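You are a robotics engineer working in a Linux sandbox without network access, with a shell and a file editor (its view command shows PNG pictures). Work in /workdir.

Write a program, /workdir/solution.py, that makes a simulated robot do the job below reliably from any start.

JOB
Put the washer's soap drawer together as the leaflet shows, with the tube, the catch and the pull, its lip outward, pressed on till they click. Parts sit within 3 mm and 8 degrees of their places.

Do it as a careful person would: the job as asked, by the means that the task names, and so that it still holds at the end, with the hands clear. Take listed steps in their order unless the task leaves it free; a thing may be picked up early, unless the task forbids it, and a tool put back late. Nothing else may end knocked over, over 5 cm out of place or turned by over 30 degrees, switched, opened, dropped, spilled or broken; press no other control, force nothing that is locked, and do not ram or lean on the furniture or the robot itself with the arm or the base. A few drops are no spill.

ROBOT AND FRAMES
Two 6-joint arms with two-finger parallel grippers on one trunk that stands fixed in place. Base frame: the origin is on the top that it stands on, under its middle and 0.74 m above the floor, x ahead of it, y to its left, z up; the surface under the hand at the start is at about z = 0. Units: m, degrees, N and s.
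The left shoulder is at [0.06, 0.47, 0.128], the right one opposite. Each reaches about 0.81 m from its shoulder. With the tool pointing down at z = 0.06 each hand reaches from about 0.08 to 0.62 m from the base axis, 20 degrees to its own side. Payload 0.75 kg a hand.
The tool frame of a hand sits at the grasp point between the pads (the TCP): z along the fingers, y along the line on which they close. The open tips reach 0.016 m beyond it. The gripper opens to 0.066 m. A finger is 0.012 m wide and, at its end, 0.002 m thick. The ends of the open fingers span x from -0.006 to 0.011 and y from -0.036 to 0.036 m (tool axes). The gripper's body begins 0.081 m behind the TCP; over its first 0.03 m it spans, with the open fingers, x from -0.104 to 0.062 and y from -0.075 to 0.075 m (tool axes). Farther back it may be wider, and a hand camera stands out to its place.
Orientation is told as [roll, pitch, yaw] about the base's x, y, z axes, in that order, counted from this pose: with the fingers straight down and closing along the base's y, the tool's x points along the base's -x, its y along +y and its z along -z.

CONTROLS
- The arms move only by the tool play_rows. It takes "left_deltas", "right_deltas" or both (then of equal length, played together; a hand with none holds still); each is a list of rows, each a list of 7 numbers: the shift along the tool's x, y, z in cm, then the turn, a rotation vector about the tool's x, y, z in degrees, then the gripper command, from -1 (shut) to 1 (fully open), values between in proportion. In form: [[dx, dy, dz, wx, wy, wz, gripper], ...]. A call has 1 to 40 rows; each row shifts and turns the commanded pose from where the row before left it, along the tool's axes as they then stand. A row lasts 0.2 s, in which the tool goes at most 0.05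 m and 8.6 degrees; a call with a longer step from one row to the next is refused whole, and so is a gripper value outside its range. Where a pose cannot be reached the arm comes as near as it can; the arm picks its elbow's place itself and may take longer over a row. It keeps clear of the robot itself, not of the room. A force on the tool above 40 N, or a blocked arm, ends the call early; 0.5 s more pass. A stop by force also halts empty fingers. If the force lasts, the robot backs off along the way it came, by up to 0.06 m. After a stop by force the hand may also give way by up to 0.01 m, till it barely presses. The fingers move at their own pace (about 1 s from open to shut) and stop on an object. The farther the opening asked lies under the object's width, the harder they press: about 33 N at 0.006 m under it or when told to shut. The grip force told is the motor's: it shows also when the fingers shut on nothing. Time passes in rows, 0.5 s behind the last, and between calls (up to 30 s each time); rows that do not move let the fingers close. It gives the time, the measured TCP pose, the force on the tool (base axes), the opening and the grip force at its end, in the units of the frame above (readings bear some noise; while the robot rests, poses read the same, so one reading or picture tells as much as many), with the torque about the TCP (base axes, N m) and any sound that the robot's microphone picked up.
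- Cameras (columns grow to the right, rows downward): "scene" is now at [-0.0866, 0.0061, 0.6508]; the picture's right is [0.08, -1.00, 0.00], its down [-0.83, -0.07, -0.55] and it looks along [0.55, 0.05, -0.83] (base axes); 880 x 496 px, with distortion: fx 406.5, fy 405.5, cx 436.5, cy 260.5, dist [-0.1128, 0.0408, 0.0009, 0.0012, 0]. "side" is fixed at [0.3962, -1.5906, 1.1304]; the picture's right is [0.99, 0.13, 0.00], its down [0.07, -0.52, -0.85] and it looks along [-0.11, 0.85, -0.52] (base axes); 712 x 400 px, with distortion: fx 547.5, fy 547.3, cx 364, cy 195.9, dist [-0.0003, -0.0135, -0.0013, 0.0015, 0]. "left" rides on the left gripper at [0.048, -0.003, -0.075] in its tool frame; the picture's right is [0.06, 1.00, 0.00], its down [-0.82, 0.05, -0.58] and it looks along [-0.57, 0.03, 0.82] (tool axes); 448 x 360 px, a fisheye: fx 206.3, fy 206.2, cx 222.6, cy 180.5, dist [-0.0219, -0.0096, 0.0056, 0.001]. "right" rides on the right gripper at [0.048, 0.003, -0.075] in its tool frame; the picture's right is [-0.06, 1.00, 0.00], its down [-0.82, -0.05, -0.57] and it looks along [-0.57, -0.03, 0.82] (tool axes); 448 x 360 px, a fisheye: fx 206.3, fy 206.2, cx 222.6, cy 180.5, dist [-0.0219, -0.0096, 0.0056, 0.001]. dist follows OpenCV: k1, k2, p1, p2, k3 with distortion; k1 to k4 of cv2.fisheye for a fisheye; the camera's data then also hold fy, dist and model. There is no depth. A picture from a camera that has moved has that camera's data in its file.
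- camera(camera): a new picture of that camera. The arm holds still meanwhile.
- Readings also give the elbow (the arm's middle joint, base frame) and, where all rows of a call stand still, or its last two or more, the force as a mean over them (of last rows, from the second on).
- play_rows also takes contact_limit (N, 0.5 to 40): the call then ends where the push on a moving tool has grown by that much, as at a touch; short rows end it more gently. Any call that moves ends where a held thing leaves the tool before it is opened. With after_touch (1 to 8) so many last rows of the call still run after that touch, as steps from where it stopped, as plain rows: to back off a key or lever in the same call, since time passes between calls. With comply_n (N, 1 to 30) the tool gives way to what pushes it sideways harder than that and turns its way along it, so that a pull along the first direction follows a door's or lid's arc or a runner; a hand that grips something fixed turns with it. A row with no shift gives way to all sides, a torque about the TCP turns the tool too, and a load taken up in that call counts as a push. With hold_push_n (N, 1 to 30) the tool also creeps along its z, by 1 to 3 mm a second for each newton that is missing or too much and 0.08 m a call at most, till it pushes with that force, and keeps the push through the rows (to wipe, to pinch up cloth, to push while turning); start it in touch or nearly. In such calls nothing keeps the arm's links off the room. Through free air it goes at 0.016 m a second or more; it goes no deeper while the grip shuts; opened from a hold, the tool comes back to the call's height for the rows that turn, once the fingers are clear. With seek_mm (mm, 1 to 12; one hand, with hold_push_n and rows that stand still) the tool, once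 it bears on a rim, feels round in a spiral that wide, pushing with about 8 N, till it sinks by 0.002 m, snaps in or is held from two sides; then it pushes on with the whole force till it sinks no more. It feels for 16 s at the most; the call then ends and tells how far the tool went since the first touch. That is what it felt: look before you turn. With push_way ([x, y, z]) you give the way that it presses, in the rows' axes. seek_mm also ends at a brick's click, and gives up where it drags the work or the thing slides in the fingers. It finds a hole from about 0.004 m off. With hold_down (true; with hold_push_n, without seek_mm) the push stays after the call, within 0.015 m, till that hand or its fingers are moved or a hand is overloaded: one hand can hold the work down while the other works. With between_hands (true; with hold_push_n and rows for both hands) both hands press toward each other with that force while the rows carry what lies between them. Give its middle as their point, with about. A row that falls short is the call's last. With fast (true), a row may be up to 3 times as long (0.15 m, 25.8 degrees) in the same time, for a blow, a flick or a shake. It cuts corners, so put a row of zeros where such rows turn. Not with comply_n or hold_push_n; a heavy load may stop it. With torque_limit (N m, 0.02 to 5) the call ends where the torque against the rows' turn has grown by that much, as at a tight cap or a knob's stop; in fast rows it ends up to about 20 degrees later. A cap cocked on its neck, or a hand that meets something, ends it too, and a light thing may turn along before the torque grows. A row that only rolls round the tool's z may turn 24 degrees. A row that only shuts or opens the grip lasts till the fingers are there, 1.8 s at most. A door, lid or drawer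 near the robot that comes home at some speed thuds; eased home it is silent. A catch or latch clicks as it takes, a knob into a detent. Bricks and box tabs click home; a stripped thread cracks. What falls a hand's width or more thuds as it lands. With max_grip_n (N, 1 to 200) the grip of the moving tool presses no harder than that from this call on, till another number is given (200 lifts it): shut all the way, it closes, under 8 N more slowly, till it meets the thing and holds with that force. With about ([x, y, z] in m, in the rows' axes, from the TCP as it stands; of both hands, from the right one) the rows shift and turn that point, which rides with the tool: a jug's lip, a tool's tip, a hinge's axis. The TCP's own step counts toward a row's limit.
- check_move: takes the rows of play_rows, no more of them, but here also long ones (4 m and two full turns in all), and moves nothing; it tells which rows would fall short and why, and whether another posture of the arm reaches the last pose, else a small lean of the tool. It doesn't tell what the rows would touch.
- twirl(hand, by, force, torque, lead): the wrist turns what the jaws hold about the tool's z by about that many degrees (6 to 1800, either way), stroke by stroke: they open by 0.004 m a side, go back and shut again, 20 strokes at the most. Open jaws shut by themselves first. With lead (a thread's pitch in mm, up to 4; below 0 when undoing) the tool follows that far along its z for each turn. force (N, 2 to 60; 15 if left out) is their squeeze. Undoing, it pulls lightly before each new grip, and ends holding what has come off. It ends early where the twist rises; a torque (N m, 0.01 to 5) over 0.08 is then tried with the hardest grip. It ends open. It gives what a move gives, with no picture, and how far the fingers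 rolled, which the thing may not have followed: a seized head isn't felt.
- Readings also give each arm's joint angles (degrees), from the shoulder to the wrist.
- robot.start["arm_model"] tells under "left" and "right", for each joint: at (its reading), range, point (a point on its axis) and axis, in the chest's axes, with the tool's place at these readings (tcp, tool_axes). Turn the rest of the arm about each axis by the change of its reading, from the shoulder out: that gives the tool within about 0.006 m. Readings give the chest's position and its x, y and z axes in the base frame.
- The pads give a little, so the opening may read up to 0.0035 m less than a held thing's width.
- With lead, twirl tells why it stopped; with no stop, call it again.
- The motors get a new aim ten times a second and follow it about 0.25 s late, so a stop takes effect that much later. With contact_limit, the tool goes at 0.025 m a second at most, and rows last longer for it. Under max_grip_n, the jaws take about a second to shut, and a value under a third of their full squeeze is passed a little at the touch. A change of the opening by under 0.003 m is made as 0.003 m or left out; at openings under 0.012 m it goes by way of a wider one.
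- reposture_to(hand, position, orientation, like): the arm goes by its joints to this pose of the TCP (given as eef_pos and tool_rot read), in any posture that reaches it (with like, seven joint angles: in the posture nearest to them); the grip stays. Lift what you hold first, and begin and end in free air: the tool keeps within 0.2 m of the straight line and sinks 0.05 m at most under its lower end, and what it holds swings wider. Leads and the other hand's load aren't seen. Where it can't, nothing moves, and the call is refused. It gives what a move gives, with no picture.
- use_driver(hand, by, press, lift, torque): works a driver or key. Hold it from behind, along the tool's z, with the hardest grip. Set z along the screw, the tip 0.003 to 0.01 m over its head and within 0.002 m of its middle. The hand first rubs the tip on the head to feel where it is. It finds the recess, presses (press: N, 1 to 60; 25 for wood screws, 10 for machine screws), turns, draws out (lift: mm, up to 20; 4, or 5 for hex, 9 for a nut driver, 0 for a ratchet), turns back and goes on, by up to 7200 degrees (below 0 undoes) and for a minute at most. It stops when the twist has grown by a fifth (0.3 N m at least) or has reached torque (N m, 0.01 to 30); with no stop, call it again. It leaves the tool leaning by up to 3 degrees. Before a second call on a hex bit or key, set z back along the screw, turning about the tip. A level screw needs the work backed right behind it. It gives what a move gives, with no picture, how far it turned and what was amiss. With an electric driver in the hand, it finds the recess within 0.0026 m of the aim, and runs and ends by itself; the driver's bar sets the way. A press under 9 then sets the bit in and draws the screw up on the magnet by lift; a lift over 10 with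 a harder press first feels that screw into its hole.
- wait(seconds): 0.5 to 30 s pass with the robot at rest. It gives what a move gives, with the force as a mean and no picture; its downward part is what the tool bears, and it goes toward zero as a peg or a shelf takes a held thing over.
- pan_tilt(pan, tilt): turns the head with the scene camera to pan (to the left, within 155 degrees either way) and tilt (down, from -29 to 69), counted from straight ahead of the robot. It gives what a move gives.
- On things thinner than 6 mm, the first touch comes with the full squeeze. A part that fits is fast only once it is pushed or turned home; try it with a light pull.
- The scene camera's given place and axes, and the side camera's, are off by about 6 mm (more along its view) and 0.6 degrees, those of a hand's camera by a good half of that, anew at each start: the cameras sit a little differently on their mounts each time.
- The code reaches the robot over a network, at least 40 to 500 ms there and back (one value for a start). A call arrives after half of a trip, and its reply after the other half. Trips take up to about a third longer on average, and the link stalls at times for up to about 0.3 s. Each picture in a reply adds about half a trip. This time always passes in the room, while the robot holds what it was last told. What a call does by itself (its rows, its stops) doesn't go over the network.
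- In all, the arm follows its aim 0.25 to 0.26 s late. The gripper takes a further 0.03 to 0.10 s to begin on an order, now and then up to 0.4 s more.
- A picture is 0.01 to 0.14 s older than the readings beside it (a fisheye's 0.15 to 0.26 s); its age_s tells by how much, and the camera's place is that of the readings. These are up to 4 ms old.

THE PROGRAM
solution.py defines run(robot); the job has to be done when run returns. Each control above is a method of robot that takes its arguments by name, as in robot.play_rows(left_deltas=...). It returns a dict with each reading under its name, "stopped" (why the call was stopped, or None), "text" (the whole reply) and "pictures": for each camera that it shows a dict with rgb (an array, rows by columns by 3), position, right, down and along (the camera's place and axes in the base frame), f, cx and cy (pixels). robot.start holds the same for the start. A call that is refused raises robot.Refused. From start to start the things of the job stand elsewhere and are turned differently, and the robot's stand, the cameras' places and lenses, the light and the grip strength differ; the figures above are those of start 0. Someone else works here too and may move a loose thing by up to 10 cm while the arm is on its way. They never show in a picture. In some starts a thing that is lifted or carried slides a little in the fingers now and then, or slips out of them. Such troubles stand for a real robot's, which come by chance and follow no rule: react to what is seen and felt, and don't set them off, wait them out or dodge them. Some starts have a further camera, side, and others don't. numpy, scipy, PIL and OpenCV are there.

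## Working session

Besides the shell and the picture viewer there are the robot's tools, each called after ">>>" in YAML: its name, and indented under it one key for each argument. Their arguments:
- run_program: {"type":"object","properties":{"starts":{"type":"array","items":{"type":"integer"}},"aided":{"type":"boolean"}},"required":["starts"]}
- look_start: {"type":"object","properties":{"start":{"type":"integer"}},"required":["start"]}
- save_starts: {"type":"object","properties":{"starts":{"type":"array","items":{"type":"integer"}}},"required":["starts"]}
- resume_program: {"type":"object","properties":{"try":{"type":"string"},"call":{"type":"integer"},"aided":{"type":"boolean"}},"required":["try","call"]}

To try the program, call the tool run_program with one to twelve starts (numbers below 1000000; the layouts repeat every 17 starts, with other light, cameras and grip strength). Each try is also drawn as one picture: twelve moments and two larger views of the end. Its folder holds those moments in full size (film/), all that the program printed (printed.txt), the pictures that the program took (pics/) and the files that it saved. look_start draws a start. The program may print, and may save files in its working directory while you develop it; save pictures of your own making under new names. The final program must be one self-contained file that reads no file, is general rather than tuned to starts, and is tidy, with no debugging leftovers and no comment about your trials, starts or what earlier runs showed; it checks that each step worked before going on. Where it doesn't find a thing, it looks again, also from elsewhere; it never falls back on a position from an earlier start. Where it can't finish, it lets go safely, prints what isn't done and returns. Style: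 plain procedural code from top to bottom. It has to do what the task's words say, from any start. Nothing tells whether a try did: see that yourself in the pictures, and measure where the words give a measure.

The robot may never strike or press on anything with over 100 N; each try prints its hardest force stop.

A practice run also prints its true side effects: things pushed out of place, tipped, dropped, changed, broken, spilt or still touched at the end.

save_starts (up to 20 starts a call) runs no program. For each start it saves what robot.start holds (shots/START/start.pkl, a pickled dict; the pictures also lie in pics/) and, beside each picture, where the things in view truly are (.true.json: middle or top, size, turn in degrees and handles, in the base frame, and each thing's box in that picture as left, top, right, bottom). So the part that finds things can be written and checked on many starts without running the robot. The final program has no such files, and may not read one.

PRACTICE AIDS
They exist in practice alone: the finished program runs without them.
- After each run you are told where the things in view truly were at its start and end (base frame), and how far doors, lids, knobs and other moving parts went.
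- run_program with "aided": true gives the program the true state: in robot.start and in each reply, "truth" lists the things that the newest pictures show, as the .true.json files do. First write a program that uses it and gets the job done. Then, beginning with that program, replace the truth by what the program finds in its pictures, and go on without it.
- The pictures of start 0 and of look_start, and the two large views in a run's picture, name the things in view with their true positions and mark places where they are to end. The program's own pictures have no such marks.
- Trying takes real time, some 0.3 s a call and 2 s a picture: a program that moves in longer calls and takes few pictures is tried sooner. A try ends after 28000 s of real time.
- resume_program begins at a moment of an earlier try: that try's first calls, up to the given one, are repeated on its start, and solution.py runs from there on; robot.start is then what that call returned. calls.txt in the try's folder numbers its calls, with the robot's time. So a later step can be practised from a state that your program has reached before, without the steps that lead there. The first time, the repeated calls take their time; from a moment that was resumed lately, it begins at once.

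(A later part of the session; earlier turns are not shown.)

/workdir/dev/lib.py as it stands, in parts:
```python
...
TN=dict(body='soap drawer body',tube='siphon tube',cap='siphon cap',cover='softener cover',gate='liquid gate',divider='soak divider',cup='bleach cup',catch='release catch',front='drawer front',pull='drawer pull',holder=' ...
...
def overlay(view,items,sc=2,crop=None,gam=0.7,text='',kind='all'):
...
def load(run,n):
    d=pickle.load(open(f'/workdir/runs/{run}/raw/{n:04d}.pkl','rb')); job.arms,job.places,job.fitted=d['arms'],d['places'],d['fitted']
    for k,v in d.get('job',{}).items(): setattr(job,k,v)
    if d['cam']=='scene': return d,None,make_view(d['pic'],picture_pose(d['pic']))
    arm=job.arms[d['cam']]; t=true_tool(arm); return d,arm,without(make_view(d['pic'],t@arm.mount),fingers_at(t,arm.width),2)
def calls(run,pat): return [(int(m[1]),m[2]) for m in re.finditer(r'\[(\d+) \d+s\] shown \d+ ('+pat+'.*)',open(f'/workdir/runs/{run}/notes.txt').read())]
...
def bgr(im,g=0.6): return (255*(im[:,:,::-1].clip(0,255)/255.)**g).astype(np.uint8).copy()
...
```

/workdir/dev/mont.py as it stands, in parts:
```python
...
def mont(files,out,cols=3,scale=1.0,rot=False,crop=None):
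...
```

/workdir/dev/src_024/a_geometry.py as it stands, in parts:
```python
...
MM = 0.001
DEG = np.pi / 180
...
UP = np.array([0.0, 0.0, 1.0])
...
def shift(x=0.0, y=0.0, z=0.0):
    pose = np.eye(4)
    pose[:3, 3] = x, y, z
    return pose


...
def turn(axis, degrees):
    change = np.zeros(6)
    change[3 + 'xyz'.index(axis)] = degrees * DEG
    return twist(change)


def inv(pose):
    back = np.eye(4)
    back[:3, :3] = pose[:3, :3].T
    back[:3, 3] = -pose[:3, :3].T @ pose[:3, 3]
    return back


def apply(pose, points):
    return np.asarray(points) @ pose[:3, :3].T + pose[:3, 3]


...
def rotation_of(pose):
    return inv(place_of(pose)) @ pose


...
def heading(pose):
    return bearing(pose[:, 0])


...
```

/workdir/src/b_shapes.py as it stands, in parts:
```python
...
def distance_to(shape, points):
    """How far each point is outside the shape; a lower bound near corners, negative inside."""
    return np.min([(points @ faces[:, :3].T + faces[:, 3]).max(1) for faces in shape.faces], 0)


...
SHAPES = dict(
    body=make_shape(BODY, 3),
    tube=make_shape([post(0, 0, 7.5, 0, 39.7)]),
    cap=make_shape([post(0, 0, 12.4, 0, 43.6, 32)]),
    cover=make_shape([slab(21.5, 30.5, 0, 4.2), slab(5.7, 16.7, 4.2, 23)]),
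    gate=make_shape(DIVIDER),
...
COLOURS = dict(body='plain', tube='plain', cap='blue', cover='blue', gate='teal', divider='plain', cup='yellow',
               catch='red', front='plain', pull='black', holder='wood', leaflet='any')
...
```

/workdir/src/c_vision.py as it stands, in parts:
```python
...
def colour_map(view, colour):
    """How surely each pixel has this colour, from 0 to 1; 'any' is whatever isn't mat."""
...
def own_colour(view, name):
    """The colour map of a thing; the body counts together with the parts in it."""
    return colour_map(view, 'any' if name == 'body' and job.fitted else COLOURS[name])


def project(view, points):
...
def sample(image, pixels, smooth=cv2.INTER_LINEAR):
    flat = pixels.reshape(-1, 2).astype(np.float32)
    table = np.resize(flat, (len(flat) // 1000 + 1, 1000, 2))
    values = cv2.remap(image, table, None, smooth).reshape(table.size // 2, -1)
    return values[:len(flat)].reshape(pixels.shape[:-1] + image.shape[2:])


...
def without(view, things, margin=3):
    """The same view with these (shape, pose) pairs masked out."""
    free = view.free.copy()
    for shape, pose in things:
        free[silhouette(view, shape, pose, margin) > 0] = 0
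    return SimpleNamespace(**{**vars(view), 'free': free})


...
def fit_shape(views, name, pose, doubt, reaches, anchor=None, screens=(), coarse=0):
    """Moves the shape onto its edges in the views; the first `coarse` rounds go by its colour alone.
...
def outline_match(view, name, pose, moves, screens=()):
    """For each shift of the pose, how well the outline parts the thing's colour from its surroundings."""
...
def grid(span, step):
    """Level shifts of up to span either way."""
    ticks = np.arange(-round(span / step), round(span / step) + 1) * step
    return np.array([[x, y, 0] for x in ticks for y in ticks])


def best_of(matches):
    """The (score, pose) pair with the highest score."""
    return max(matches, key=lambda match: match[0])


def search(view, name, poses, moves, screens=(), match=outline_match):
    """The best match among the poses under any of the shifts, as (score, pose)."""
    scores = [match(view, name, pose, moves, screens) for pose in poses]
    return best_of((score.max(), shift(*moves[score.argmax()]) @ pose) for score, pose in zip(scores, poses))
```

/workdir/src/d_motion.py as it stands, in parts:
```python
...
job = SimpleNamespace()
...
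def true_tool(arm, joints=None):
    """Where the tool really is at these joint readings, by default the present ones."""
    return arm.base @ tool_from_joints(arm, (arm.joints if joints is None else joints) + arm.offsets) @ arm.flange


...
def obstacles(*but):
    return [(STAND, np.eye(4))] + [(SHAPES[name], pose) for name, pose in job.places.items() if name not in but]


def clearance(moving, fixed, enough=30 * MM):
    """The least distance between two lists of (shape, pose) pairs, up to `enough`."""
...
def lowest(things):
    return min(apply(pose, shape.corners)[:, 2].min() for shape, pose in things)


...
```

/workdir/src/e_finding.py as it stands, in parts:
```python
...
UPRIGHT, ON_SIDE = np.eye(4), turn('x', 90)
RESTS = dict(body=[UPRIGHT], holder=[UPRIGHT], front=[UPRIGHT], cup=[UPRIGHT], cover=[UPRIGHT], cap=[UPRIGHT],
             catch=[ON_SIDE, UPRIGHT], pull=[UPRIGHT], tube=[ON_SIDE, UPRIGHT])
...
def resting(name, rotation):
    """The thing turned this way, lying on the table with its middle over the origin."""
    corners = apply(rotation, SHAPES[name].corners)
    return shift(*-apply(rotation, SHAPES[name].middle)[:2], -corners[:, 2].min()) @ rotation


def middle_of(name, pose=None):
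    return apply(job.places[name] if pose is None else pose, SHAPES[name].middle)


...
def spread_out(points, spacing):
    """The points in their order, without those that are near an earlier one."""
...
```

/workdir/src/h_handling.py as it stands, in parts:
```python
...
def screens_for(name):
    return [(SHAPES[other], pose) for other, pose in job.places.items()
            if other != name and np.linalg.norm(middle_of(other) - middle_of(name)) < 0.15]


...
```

View /workdir/pics/m.png

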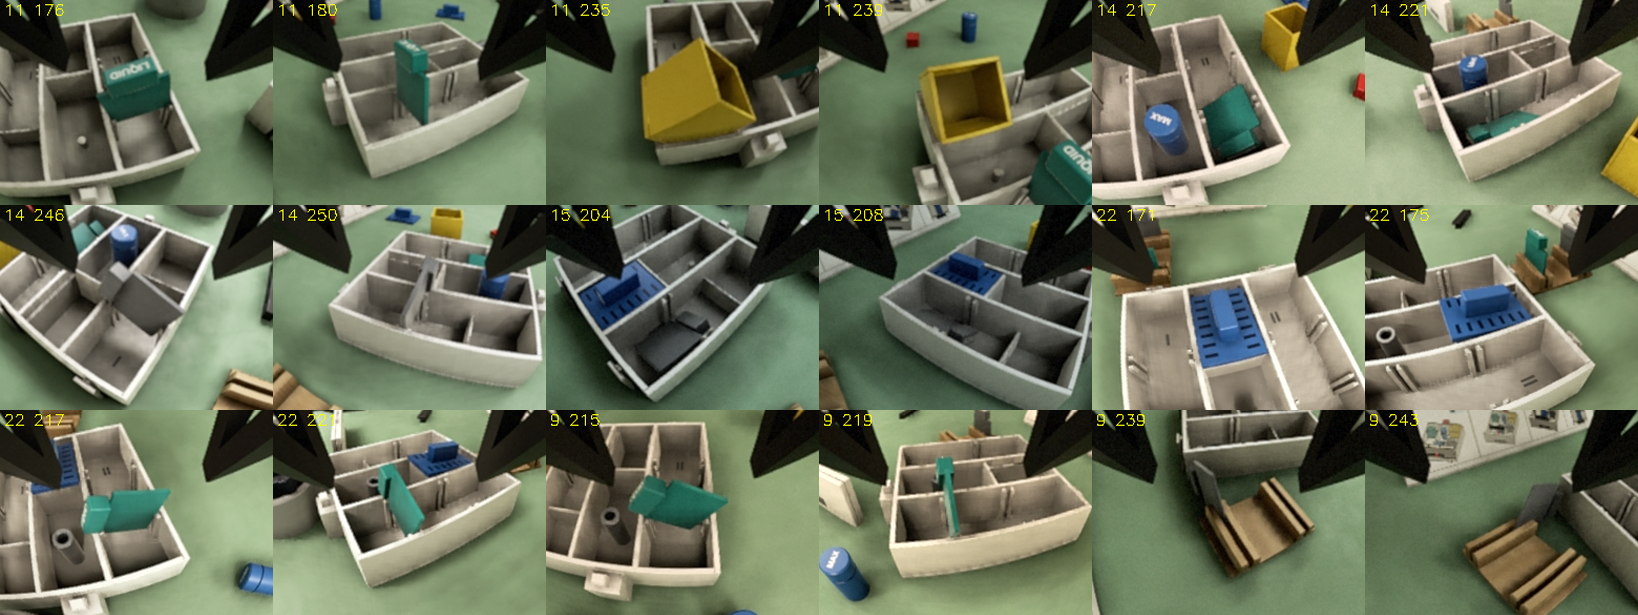

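```bash
cd /workdir; cat > dev/t.py <<'E'
exec(open('/workdir/dev/lib.py').read())
ims=[]
for r,n in ((14,246),(15,204),(22,217),(9,215),(9,239),(11,342),(15,288),(21,104)):
    d,arm,v=load(f'026_start{r}',n)
    mat, light = 1.001 - colour_map(v, 'any'), v.rgb.mean(2)
    shade = light * cv2.blur(mat, (151, 151)) / cv2.blur(mat * light, (151, 151)).clip(1e-3)
    bl=v.tint[...,1]-v.tint[...,0]
    for im in (bgr(v.lens['rgb'],0.8), cv2.applyColorMap(((bl+0.25)*510).clip(0,255).astype(np.uint8),cv2.COLORMAP_JET), cv2.applyColorMap((shade*127).clip(0,255).astype(np.uint8),cv2.COLORMAP_JET)):
        ims.append(im[::-1,::-1][150:345,94:354].copy())
mont(ims,'/workdir/pics/m.png',6,0.95)
E
python dev/t.py
```

```text
(no output)
```

View /workdir/pics/m.png

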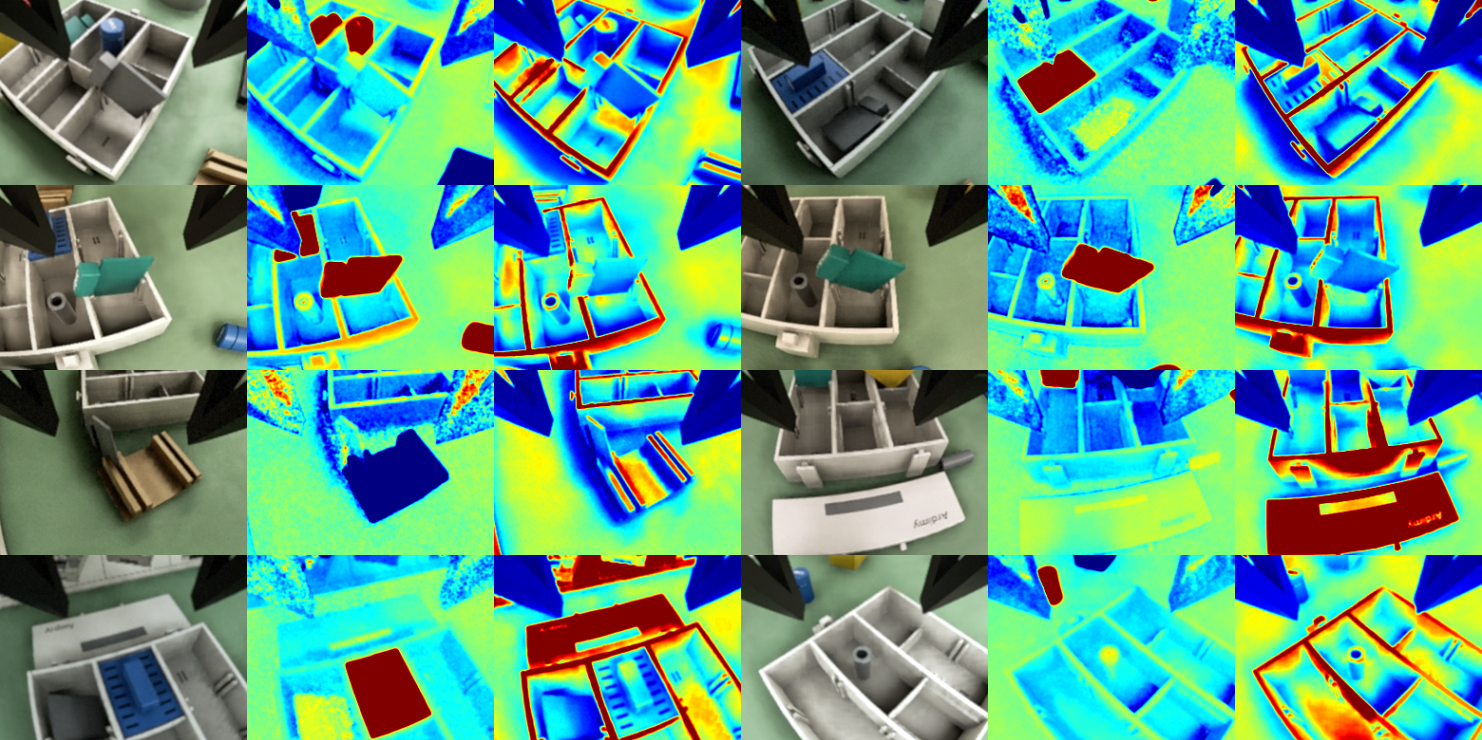

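```bash
cd /workdir; rm dev/mode.py; cat > dev/stray.py <<'E'
ON_END, INVERTED = turn('y', 90), turn('x', 180)
FLAT = turn('x', 84.6)
FALLEN = dict(tube=[], cap=[ON_SIDE], cover=[], gate=[FLAT], divider=[FLAT], cup=[ON_SIDE, INVERTED], catch=[ON_END],
              front=[ON_SIDE, ON_END], pull=[ON_SIDE, inv(ON_SIDE), INVERTED, ON_END])
def rests_of(name): return RESTS.get(name, []) + FALLEN[name]
_cm = colour_map
def colour_map(view, colour):
    if colour == 'grey' and colour not in view.maps:
        light = np.log(view.rgb.mean(2) + 10)
        view.maps[colour] = (_cm(view, 'plain') * (0.5 + (np.median(light[view.free > 0]) - light) * KG).clip(0.15, 1)).astype(np.float32)
    return view.maps[colour] if colour == 'grey' else _cm(view, colour)
KG = 0.9
COLOURS.update(tube='grey', divider='grey')

def cube(span, height, step):
    return np.vstack([grid(span, step) + z * UP for z in np.arange(-height, height + MM / 2, step)])

def joint_match(views, name, pose, moves, screens=()):
    return np.mean([outline_match(view, name, pose, moves, screens) for view in views], 0)

def colour_centre(views, name, target):
    points = target * [1, 1, 0] + 0.034 * UP + cube(0.14, 0.03, 5 * MM)
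    alike = [(shape, pose) for shape, pose in obstacles(name) if COLOURS[name] in ('plain', 'grey', 'black') or shape not in (SHAPES['body'], SHAPES['holder'])]
    votes = []
    for view in views:
        free, pixels = without(view, alike, 2).free, project(view, points)
        votes.append(np.where(sample(free, pixels, cv2.INTER_NEAREST), sample(cv2.blur(own_colour(view, name), (9, 9)), pixels), 0.3))
    votes = np.prod(votes, 0)
    best = points[votes.argmax()]
    near = np.linalg.norm(points - best, axis=1) < np.ptp(SHAPES[name].corners, axis=0).max() * 0.8
    return np.average(points[near], axis=0, weights=(votes[near] > 0.4 * votes.max()) + 1e-9)

def postures(name):
    spins = [0] if name in ('tube', 'cap') else range(0, 180, 30)
    return [turn('z', angle) @ turn('y', tilt) @ turn('z', spin) for tilt in range(0, 181, 30)
            for angle in range(0, 360, 360 if tilt % 180 == 0 else 30 if 45 < tilt < 135 else 45) for spin in spins]

def lie_of(views, name):
    screens, still, shape = screens_for(name), np.zeros((1, 3)), SHAPES[name]
    spot, sightings = colour_centre(views, name, middle_of(name)), []
    starts = [(search(views, name, [shift(*spot[:2]) @ turn('z', angle) @ resting(name, rest) for angle in headings(name, rest)],
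                      grid(0.024, 3 * MM), screens, joint_match)[1], (8, 8, 2, 1, 1, 12)) for rest in rests_of(name)]
    supports = [(SHAPES[other], job.places[other]) for other in ('body', 'holder') if other in job.places]
    loose = []
    for place in spread_out(np.array([spot, middle_of(name) * [1, 1, 0] + 0.04 * UP]), 0.012):
        if min(distance_to(s, apply(inv(p), [place]))[0] for s, p in supports) < 0.035:
            aligned = shift(*place) @ turn('z', heading(job.places[name]))
            loose += [search(views, name, [aligned @ posture @ shift(*-shape.middle)], cube(0.016, 0.024, 4 * MM), screens, joint_match) for posture in postures(name)]
    starts += [(pose, (8, 8, 8, 15, 15, 15)) for _, pose in sorted(loose, key=lambda match: -match[0])[:14]]
    for start, doubt in starts:
        pose = fit_shape(views, name, start, doubt, (10, 7, 5), screens=screens, coarse=3)[0]
        pose, found = fit_shape(views, name, pose, np.array(doubt) / 2, (4, 3, 2, 2), screens=screens)
        scores = [match(seen, name, pose, still, screens)[0] for seen in views for match in (outline_match, edge_match)]
        sunk = min(clearance([(shape, pose)], screens), lowest([(shape, pose)]))
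        sightings.append((0.8 * np.mean(scores) + 0.2 * found - max(0, abs(sunk) - 3 * MM) * 20 + 0.04 * (doubt[3] == 1), pose))
    return best_of(sightings)
E
cat > dev/ev2.py <<'E'
exec(open('/workdir/dev/lib.py').read()); exec(open('/workdir/dev/stray.py').read())
from multiprocessing import Pool
def note(*a): pass
def headings(name, rest):
    reach = np.linalg.norm(apply(resting(name, rest), SHAPES[name].corners)[:, :2], axis=1).max()
    if name in ('tube', 'cap') and rest is UPRIGHT: return [0]
    return np.arange(0, 180 if rest is UPRIGHT and name != 'pull' else 360, np.clip(0.55 / reach, 6, 30))
def one(a):
    run,name,ns,at=a; t0=time.time()
    views=[load(run,n)[2] for n in ns[:3]]; d=load(run,ns[-1])[0]
    ck=[x for x in calls(run,'hold '+name) if x[0]<ns[0]][-1][0]
    dd=pickle.load(open(f'/workdir/runs/{run}/raw/{ck:04d}.pkl','rb')); arm=dd['arms'][dd['cam']]
    job.places[name]=shift(*at)@rotation_of(true_tool(arm)@arm.hold)
    sc,pose=lie_of(views,name)
    t=d['truth'].get(TN[name]); 
    off=job.places['body'][:3,3]-np.array(d['truth'][TN['body']]['centre']); off[2]=0
    e=(middle_of(name,pose)-off-t['centre'])*1000; tilt=np.arccos(pose[2,2].clip(-1,1))/DEG
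    u=project(views[0],middle_of(name,pose)); 
    ims=[]
    for v in views[:2]:
        u=project(v,middle_of(name,pose)).clip([70,55],[378,305]); ims.append(overlay(v,[(name,pose)],2,(u[0]-70,u[1]-55,u[0]+70,u[1]+55),text=f'{run[9:]} {name} {sc:.2f}'))
    dt=abs(tilt-t['tilt']); dt=min(dt,abs(180-tilt-t['tilt'])) if name in ('tube','catch','cap') else dt
    ok=np.linalg.norm(e)<11 and dt<10
    return ok,f"{run[9:]} {name} {sc:.2f} err {e.round(0)} tilt {tilt:.0f}/{t['tilt']} {time.time()-t0:.0f}s", ims
J=[]
for f in sorted(glob.glob('/workdir/runs/026*/notes.txt')):
    run=f.split('/')[-2]
    for m in re.finditer(r'DROPPED (\w+) (\[[^\]]*\]).*(\[np.*\])',open(f).read()):
        if len(sys.argv)>1 and not re.search(sys.argv[1],run[9:]+' '+m[1]): continue
        J.append((run,m[1],eval(m[2]),eval(m[3])))
bad=[];good=[]
with Pool(2) as p:
    for ok,r,ims in p.imap(one,J):
        if ok: good.append(r.split()[1][:3]+r.split()[2])
        else: print(r,flush=True); bad+=ims
print(len(good),'good',' '.join(good))
if bad: mont(bad[:36],'/workdir/pics/m.png',6,0.9)
E
time OMP_NUM_THREADS=1 timeout 570 python dev/ev2.py '^(11|14|15) '
```

```text
multiprocessing.pool.RemoteTraceback: 
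"""
Traceback (most recent call last):
  File "/workdir/dev/ev2.py", line 14, in one
    sc,pose=lie_of(views,name)
            ~~~~~~^^^^^^^^^^^^
  File "<string>", line 40, in lie_of
  File "<string>", line 23, in colour_centre
ValueError: The truth value of an array with more than one element is ambiguous. Use a.any() or a.all()
"""

The above exception was the direct cause of the following exception:

Traceback (most recent call last):
  File "/workdir/dev/ev2.py", line 33, in <module>
    for ok,r,ims in p.imap(one,J):
                    ~~~~~~^^^^^^^
ValueError: The truth value of an array with more than one element is ambiguous. Use a.any() or a.all()

real	0m1.364s
user	0m1.534s
sys	0m0.223s
```

```bash
cd /workdir; ls; ls src dev runs | head -120; wc -l src/*; cat build.sh
```

```text
build.sh
dev
pics
runs
shots
solution.py
src
start0
dev:
ba.py
base0.py
body0.py
cal.py
col.py
e.py
e1.py
e2.py
e3.py
e4.py
e5.py
e6.py
ed.py
ev.py
ev2.py
fing.pkl
fing.py
fing2.py
kin0.py
lay.py
lib.py
mode_drop0.py
mode_tube.py
mont.py
n.sh
obs.pkl
obs2.pkl
obs3.pkl
parts.py
plan.py
resume.txt
s.sh
src_020
src_021
src_024
stray.py
survey.pkl
t.py
t2.py
view.py
vis0.py
y_task_keep.py

runs:
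002_start1
003_start0
004_start10
004_start8
005_start6
005_start8
006_start8
007_start1
007_start10
007_start12
007_start3
008_start3
008_start8
009_start0
009_start2
009_start4
009_start5
010_start5
011_start5
012_start5
013_start5
014_start5
015_start5
016_start4
016_start5
017_start4
017_start5
018_start4
018_start5
019_start13
019_start4
019_start5
020_start1
020_start13
020_start5
021_start0
021_start12
021_start3
021_start8
022_start18
022_start19
022_start20
022_start24
023_start19
023_start34
023_start38
023_start39
023_start40
023_start42
024_start51
024_start53
024_start55
024_start56
024_start57
024_start58
024_start59
024_start60
024_start61
024_start62
024_start63
024_start64
025_start0
026_start11
026_start14
026_start15
026_start16
026_start21
026_start22
026_start7
026_start9

src:
a_geometry.py
b_shapes.py
c_vision.py
   92 src/a_geometry.py
  112 src/b_shapes.py
  242 src/c_vision.py
  309 src/d_motion.py
  187 src/e_finding.py
  122 src/f_calibration.py
  247 src/g_planning.py
  277 src/h_handling.py
  149 src/i_fitting.py
   88 src/y_task.py
   71 src/z_debug.py
 1896 total
#!/bin/bash
# build.sh [final]
cd /workdir
if [ "$1" = final ]; then cat src/[a-y]_*.py | grep -v '#DBG' | sed 's/#FINAL //' | python -c "import sys;print(sys.stdin.read().rstrip())" > solution.py; else cat src/[a-z]_*.py > solution.py; fi
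python -c "import ast;ast.parse(open('solution.py').read())" && wc -l solution.py
```

```bash
cd /workdir; cat src/a_geometry.py src/b_shapes.py
```

```text
"""Assembles the washer's soap drawer in the order of its leaflet.

The head camera finds the parts, the hand cameras measure them by fitting their shapes to the
pictures, and every part is looked at again once it is in its place.
Lengths are in metres, except in the shape tables (millimetres). Poses are 4 x 4 matrices.
"""
from types import SimpleNamespace

import cv2
import numpy as np
from scipy.optimize import least_squares
from scipy.spatial import ConvexHull
from scipy.spatial.transform import Rotation

MM = 0.001
DEG = np.pi / 180
HANDS = ('left', 'right')
UP = np.array([0.0, 0.0, 1.0])


# ---------------------------------------------------------------- poses

def shift(x=0.0, y=0.0, z=0.0):
    pose = np.eye(4)
    pose[:3, 3] = x, y, z
    return pose


def twist(change):
    """The pose with this shift (first three numbers) and rotation vector (last three)."""
    pose = shift(*change[:3])
    pose[:3, :3] = cv2.Rodrigues(np.array(change[3:], float))[0]
    return pose


def untwist(pose):
    return np.r_[pose[:3, 3], Rotation.from_matrix(pose[:3, :3]).as_rotvec()]


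def turn(axis, degrees):
    change = np.zeros(6)
    change[3 + 'xyz'.index(axis)] = degrees * DEG
    return twist(change)


def inv(pose):
    back = np.eye(4)
    back[:3, :3] = pose[:3, :3].T
    back[:3, 3] = -pose[:3, :3].T @ pose[:3, 3]
    return back


def apply(pose, points):
    return np.asarray(points) @ pose[:3, :3].T + pose[:3, 3]


def place_of(pose):
    return shift(*pose[:3, 3])


def rotation_of(pose):
    return inv(place_of(pose)) @ pose


def spun(pose, degrees):
    """The pose turned about the vertical through its own origin."""
    return place_of(pose) @ turn('z', degrees) @ rotation_of(pose)


def bearing(vector):
    return np.arctan2(vector[1], vector[0]) / DEG


def heading(pose):
    return bearing(pose[:, 0])


def between(start, end, share):
    spin = untwist(inv(start) @ end)[3:] * share
    return shift(*((end - start)[:3, 3] * share)) @ start @ twist([0, 0, 0, *spin])


def gap(a, b):
    """Distance and angle (degrees) between two poses."""
    change = untwist(inv(a) @ b)
    return np.linalg.norm(change[:3]), np.linalg.norm(change[3:]) / DEG


def unit(vectors):
    return vectors / (np.linalg.norm(vectors, axis=-1, keepdims=True) + 1e-12)


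# ---------------------------------------------------------------- shapes

def box(x0, x1, y0, y1, z0, z1):
    return np.array([[x, y, z] for x in (x0, x1) for y in (y0, y1) for z in (z0, z1)]) * MM


def slab(half_x, half_y, z0, z1):
    return box(-half_x, half_x, -half_y, half_y, z0, z1)


def post(x, y, radius, z0, z1, sides=24):
    angles = np.arange(sides) * 2 * np.pi / sides
    return np.array([[x + radius * np.cos(a), y + radius * np.sin(a), z] for z in (z0, z1) for a in angles]) * MM


def walls(half_x, half_y, height):
    x, y = half_x - 3, half_y - 3
    return [box(-half_x, -x, -half_y, half_y, 0, height), box(x, half_x, -half_y, half_y, 0, height),
            box(-x, x, -half_y, -y, 0, height), box(-x, x, y, half_y, 0, height), slab(x, y, 0, 3)]


def mirrored(solids, axis):
    flip = np.where(np.arange(3) == 'xyz'.index(axis), -1, 1)
    return solids + [solid * flip for solid in solids]


def distance_to(shape, points):
    """How far each point is outside the shape; a lower bound near corners, negative inside."""
    return np.min([(points @ faces[:, :3].T + faces[:, 3]).max(1) for faces in shape.faces], 0)


def make_shape(solids, step=1.5):
    """A union of convex solids, with points along its edges and the two faces that meet at each."""
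    shape = SimpleNamespace(solids=solids, faces=[], wires=[], step=step * MM)
    rows = []
    for corners in solids:
        hull = ConvexHull(corners)
        faces = hull.equations
        shape.faces.append(faces[np.unique(faces.round(5) + 0.0, axis=0, return_index=True)[1]])
        wire = [corners]
        for i, neighbours in enumerate(hull.neighbors):
            for k, j in enumerate(neighbours):
                if j > i and faces[i, :3] @ faces[j, :3] < 0.9995:
                    a, b = corners[np.delete(hull.simplices[i], k)]
                    count = max(1, round(np.linalg.norm(b - a) / shape.step))
                    points = a + np.outer((np.arange(count) + 0.5) / count, b - a)
                    wire.append(points)
                    rows += [[p, (b - a) / count, faces[i, :3], faces[j, :3]] for p in points]
        shape.wires.append(np.vstack(wire))
    point, along, one, other = np.array(rows).transpose(1, 0, 2)
    cosine = (one * other).sum(1, keepdims=True)
    off_one, off_other = unit(other - cosine * one), unit(one - cosine * other)
    probes = (one - off_one, other - off_other, one + other, 2 * off_one - one / 5, 2 * off_other - other / 5)
    real = np.all([distance_to(shape, point + 0.2 * MM * probe) > 0 for probe in probes], 0)
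    shape.point, shape.along = point[real], along[real]
    shape.normal = np.stack([one, other], 1)[real]
    shape.inward = -np.stack([off_one, off_other], 1)[real]
    shape.corners = np.vstack(solids)
    shape.middle = (shape.corners.min(0) + shape.corners.max(0)) / 2
    return shape


def blocks_sight(shape, eye, points, depth=1.0):
    """Whether the shape cuts the rays from the eye through the points, up to depth times their length."""
    blocked = np.zeros(len(points), bool)
    for faces in shape.faces:
        slope = (points - eye) @ faces[:, :3].T
        share = -(faces[:, :3] @ eye + faces[:, 3]) / np.where(np.abs(slope) < 1e-12, 1e-12, slope)
        enter = np.where(slope < 0, share, 0).max(1).clip(0)
        blocked |= enter < np.where(slope >= 0, share, depth).min(1).clip(None, depth)
    return blocked


# The body's y points to its rear; the front's and the pull's y point away from their show side.
BODY = (walls(78.1, 80, 44)
        + mirrored([box(22.7, 25.7, -77, 77, 0, 44), box(48.3, 52.1, -84.5, -80, 0, 40),
                    box(42.2, 58.2, -87, -84.5, 0, 40)], 'x')
        + [box(-22.7, 22.7, -13.6, -11.6, 0, 42), box(25.7, 75.1, 25.6, 27.6, 0, 27),
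           box(-13, 13, 80, 96.3, 0, 34), box(-4.4, 4.4, 85.5, 91.5, 34, 44)])
DIVIDER = [slab(23.5, 1.7, 0, 42), slab(14.9, 5.7, 42, 55.5)]
SHAPES = dict(
    body=make_shape(BODY, 3),
    tube=make_shape([post(0, 0, 7.5, 0, 39.7)]),
    cap=make_shape([post(0, 0, 12.4, 0, 43.6, 32)]),
    cover=make_shape([slab(21.5, 30.5, 0, 4.2), slab(5.7, 16.7, 4.2, 23)]),
    gate=make_shape(DIVIDER),
    divider=make_shape(DIVIDER),
    cup=make_shape(walls(23.5, 23.5, 53.7), 2),
    catch=make_shape([slab(12.9, 7.3, 0, 19.7)]),
    front=make_shape([slab(84.4, 6.9, 0, 56)] + mirrored([post(24.2, 0, 2.5, 56, 63, 12)], 'x'), 3),
    pull=make_shape([box(-42, 42, -6.7, 6.7, 0, 8), box(-42, 42, -12.6, 6.7, 8, 13.5)], 2),
    holder=make_shape([slab(32, 45, 0, 5)] + mirrored([box(-32, 32, 19, 24.5, 5, 22),
                                                       box(-32, 32, 29.5, 35, 5, 22)], 'y'), 3),
    leaflet=make_shape([np.vstack([box(-210, 210, 0, 6, 0, 1), box(-210, 210, 134, 190, 264, 265),
                                   box(-210, 210, 189, 190, 0, 1)])], 10),
)
COLOURS = dict(body='plain', tube='plain', cap='blue', cover='blue', gate='teal', divider='plain', cup='yellow',
               catch='red', front='plain', pull='black', holder='wood', leaflet='any')

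# One finger in the tool's frame, shut; its tip is at z = 16 and its middle at x = FINGER_X.
FINGER_X = 3.0
FINGER = [np.array([[FINGER_X + side * x, y, z] for side in (-1, 1) for x, y, z in
                    ((4.83, 0.18, 16), (4.83, 2.0, 16), (28.8, 6.76, -53), (19.2, 31.1, -53))]) * MM,
          box(14, 31, 7, 33, -62, -46), box(-30, 22, 3, 45, -85, -53)]
FINGERS = {side: make_shape([solid * [1, side, 1] for solid in FINGER], 3) for side in (-1, 1)}
PALM = make_shape([box(-30, 30, -75, 75, -112, -81), box(-104, -30, -25, 25, -140, -81),
                   box(30, 64, -16, 16, -112, -66), box(-45, 45, -35, 35, -230, -112)], 10)
HAND_CORNERS = np.vstack([PALM.corners, FINGERS[-1].corners - [0, 0.02, 0], FINGERS[1].corners + [0, 0.02, 0]])
STAND = make_shape([post(0, 0, 50, 0, 110, 12), np.vstack([post(0, 0, 30, 110, 111, 12), post(-90, 0, 30, 449, 450, 12)])]
                   + mirrored([post(60, 470, 105, 0, 25, 12), post(60, 470, 65, 25, 170, 12), box(-95, 60, 420, 520, 0, 70)], 'y'), 15)
```

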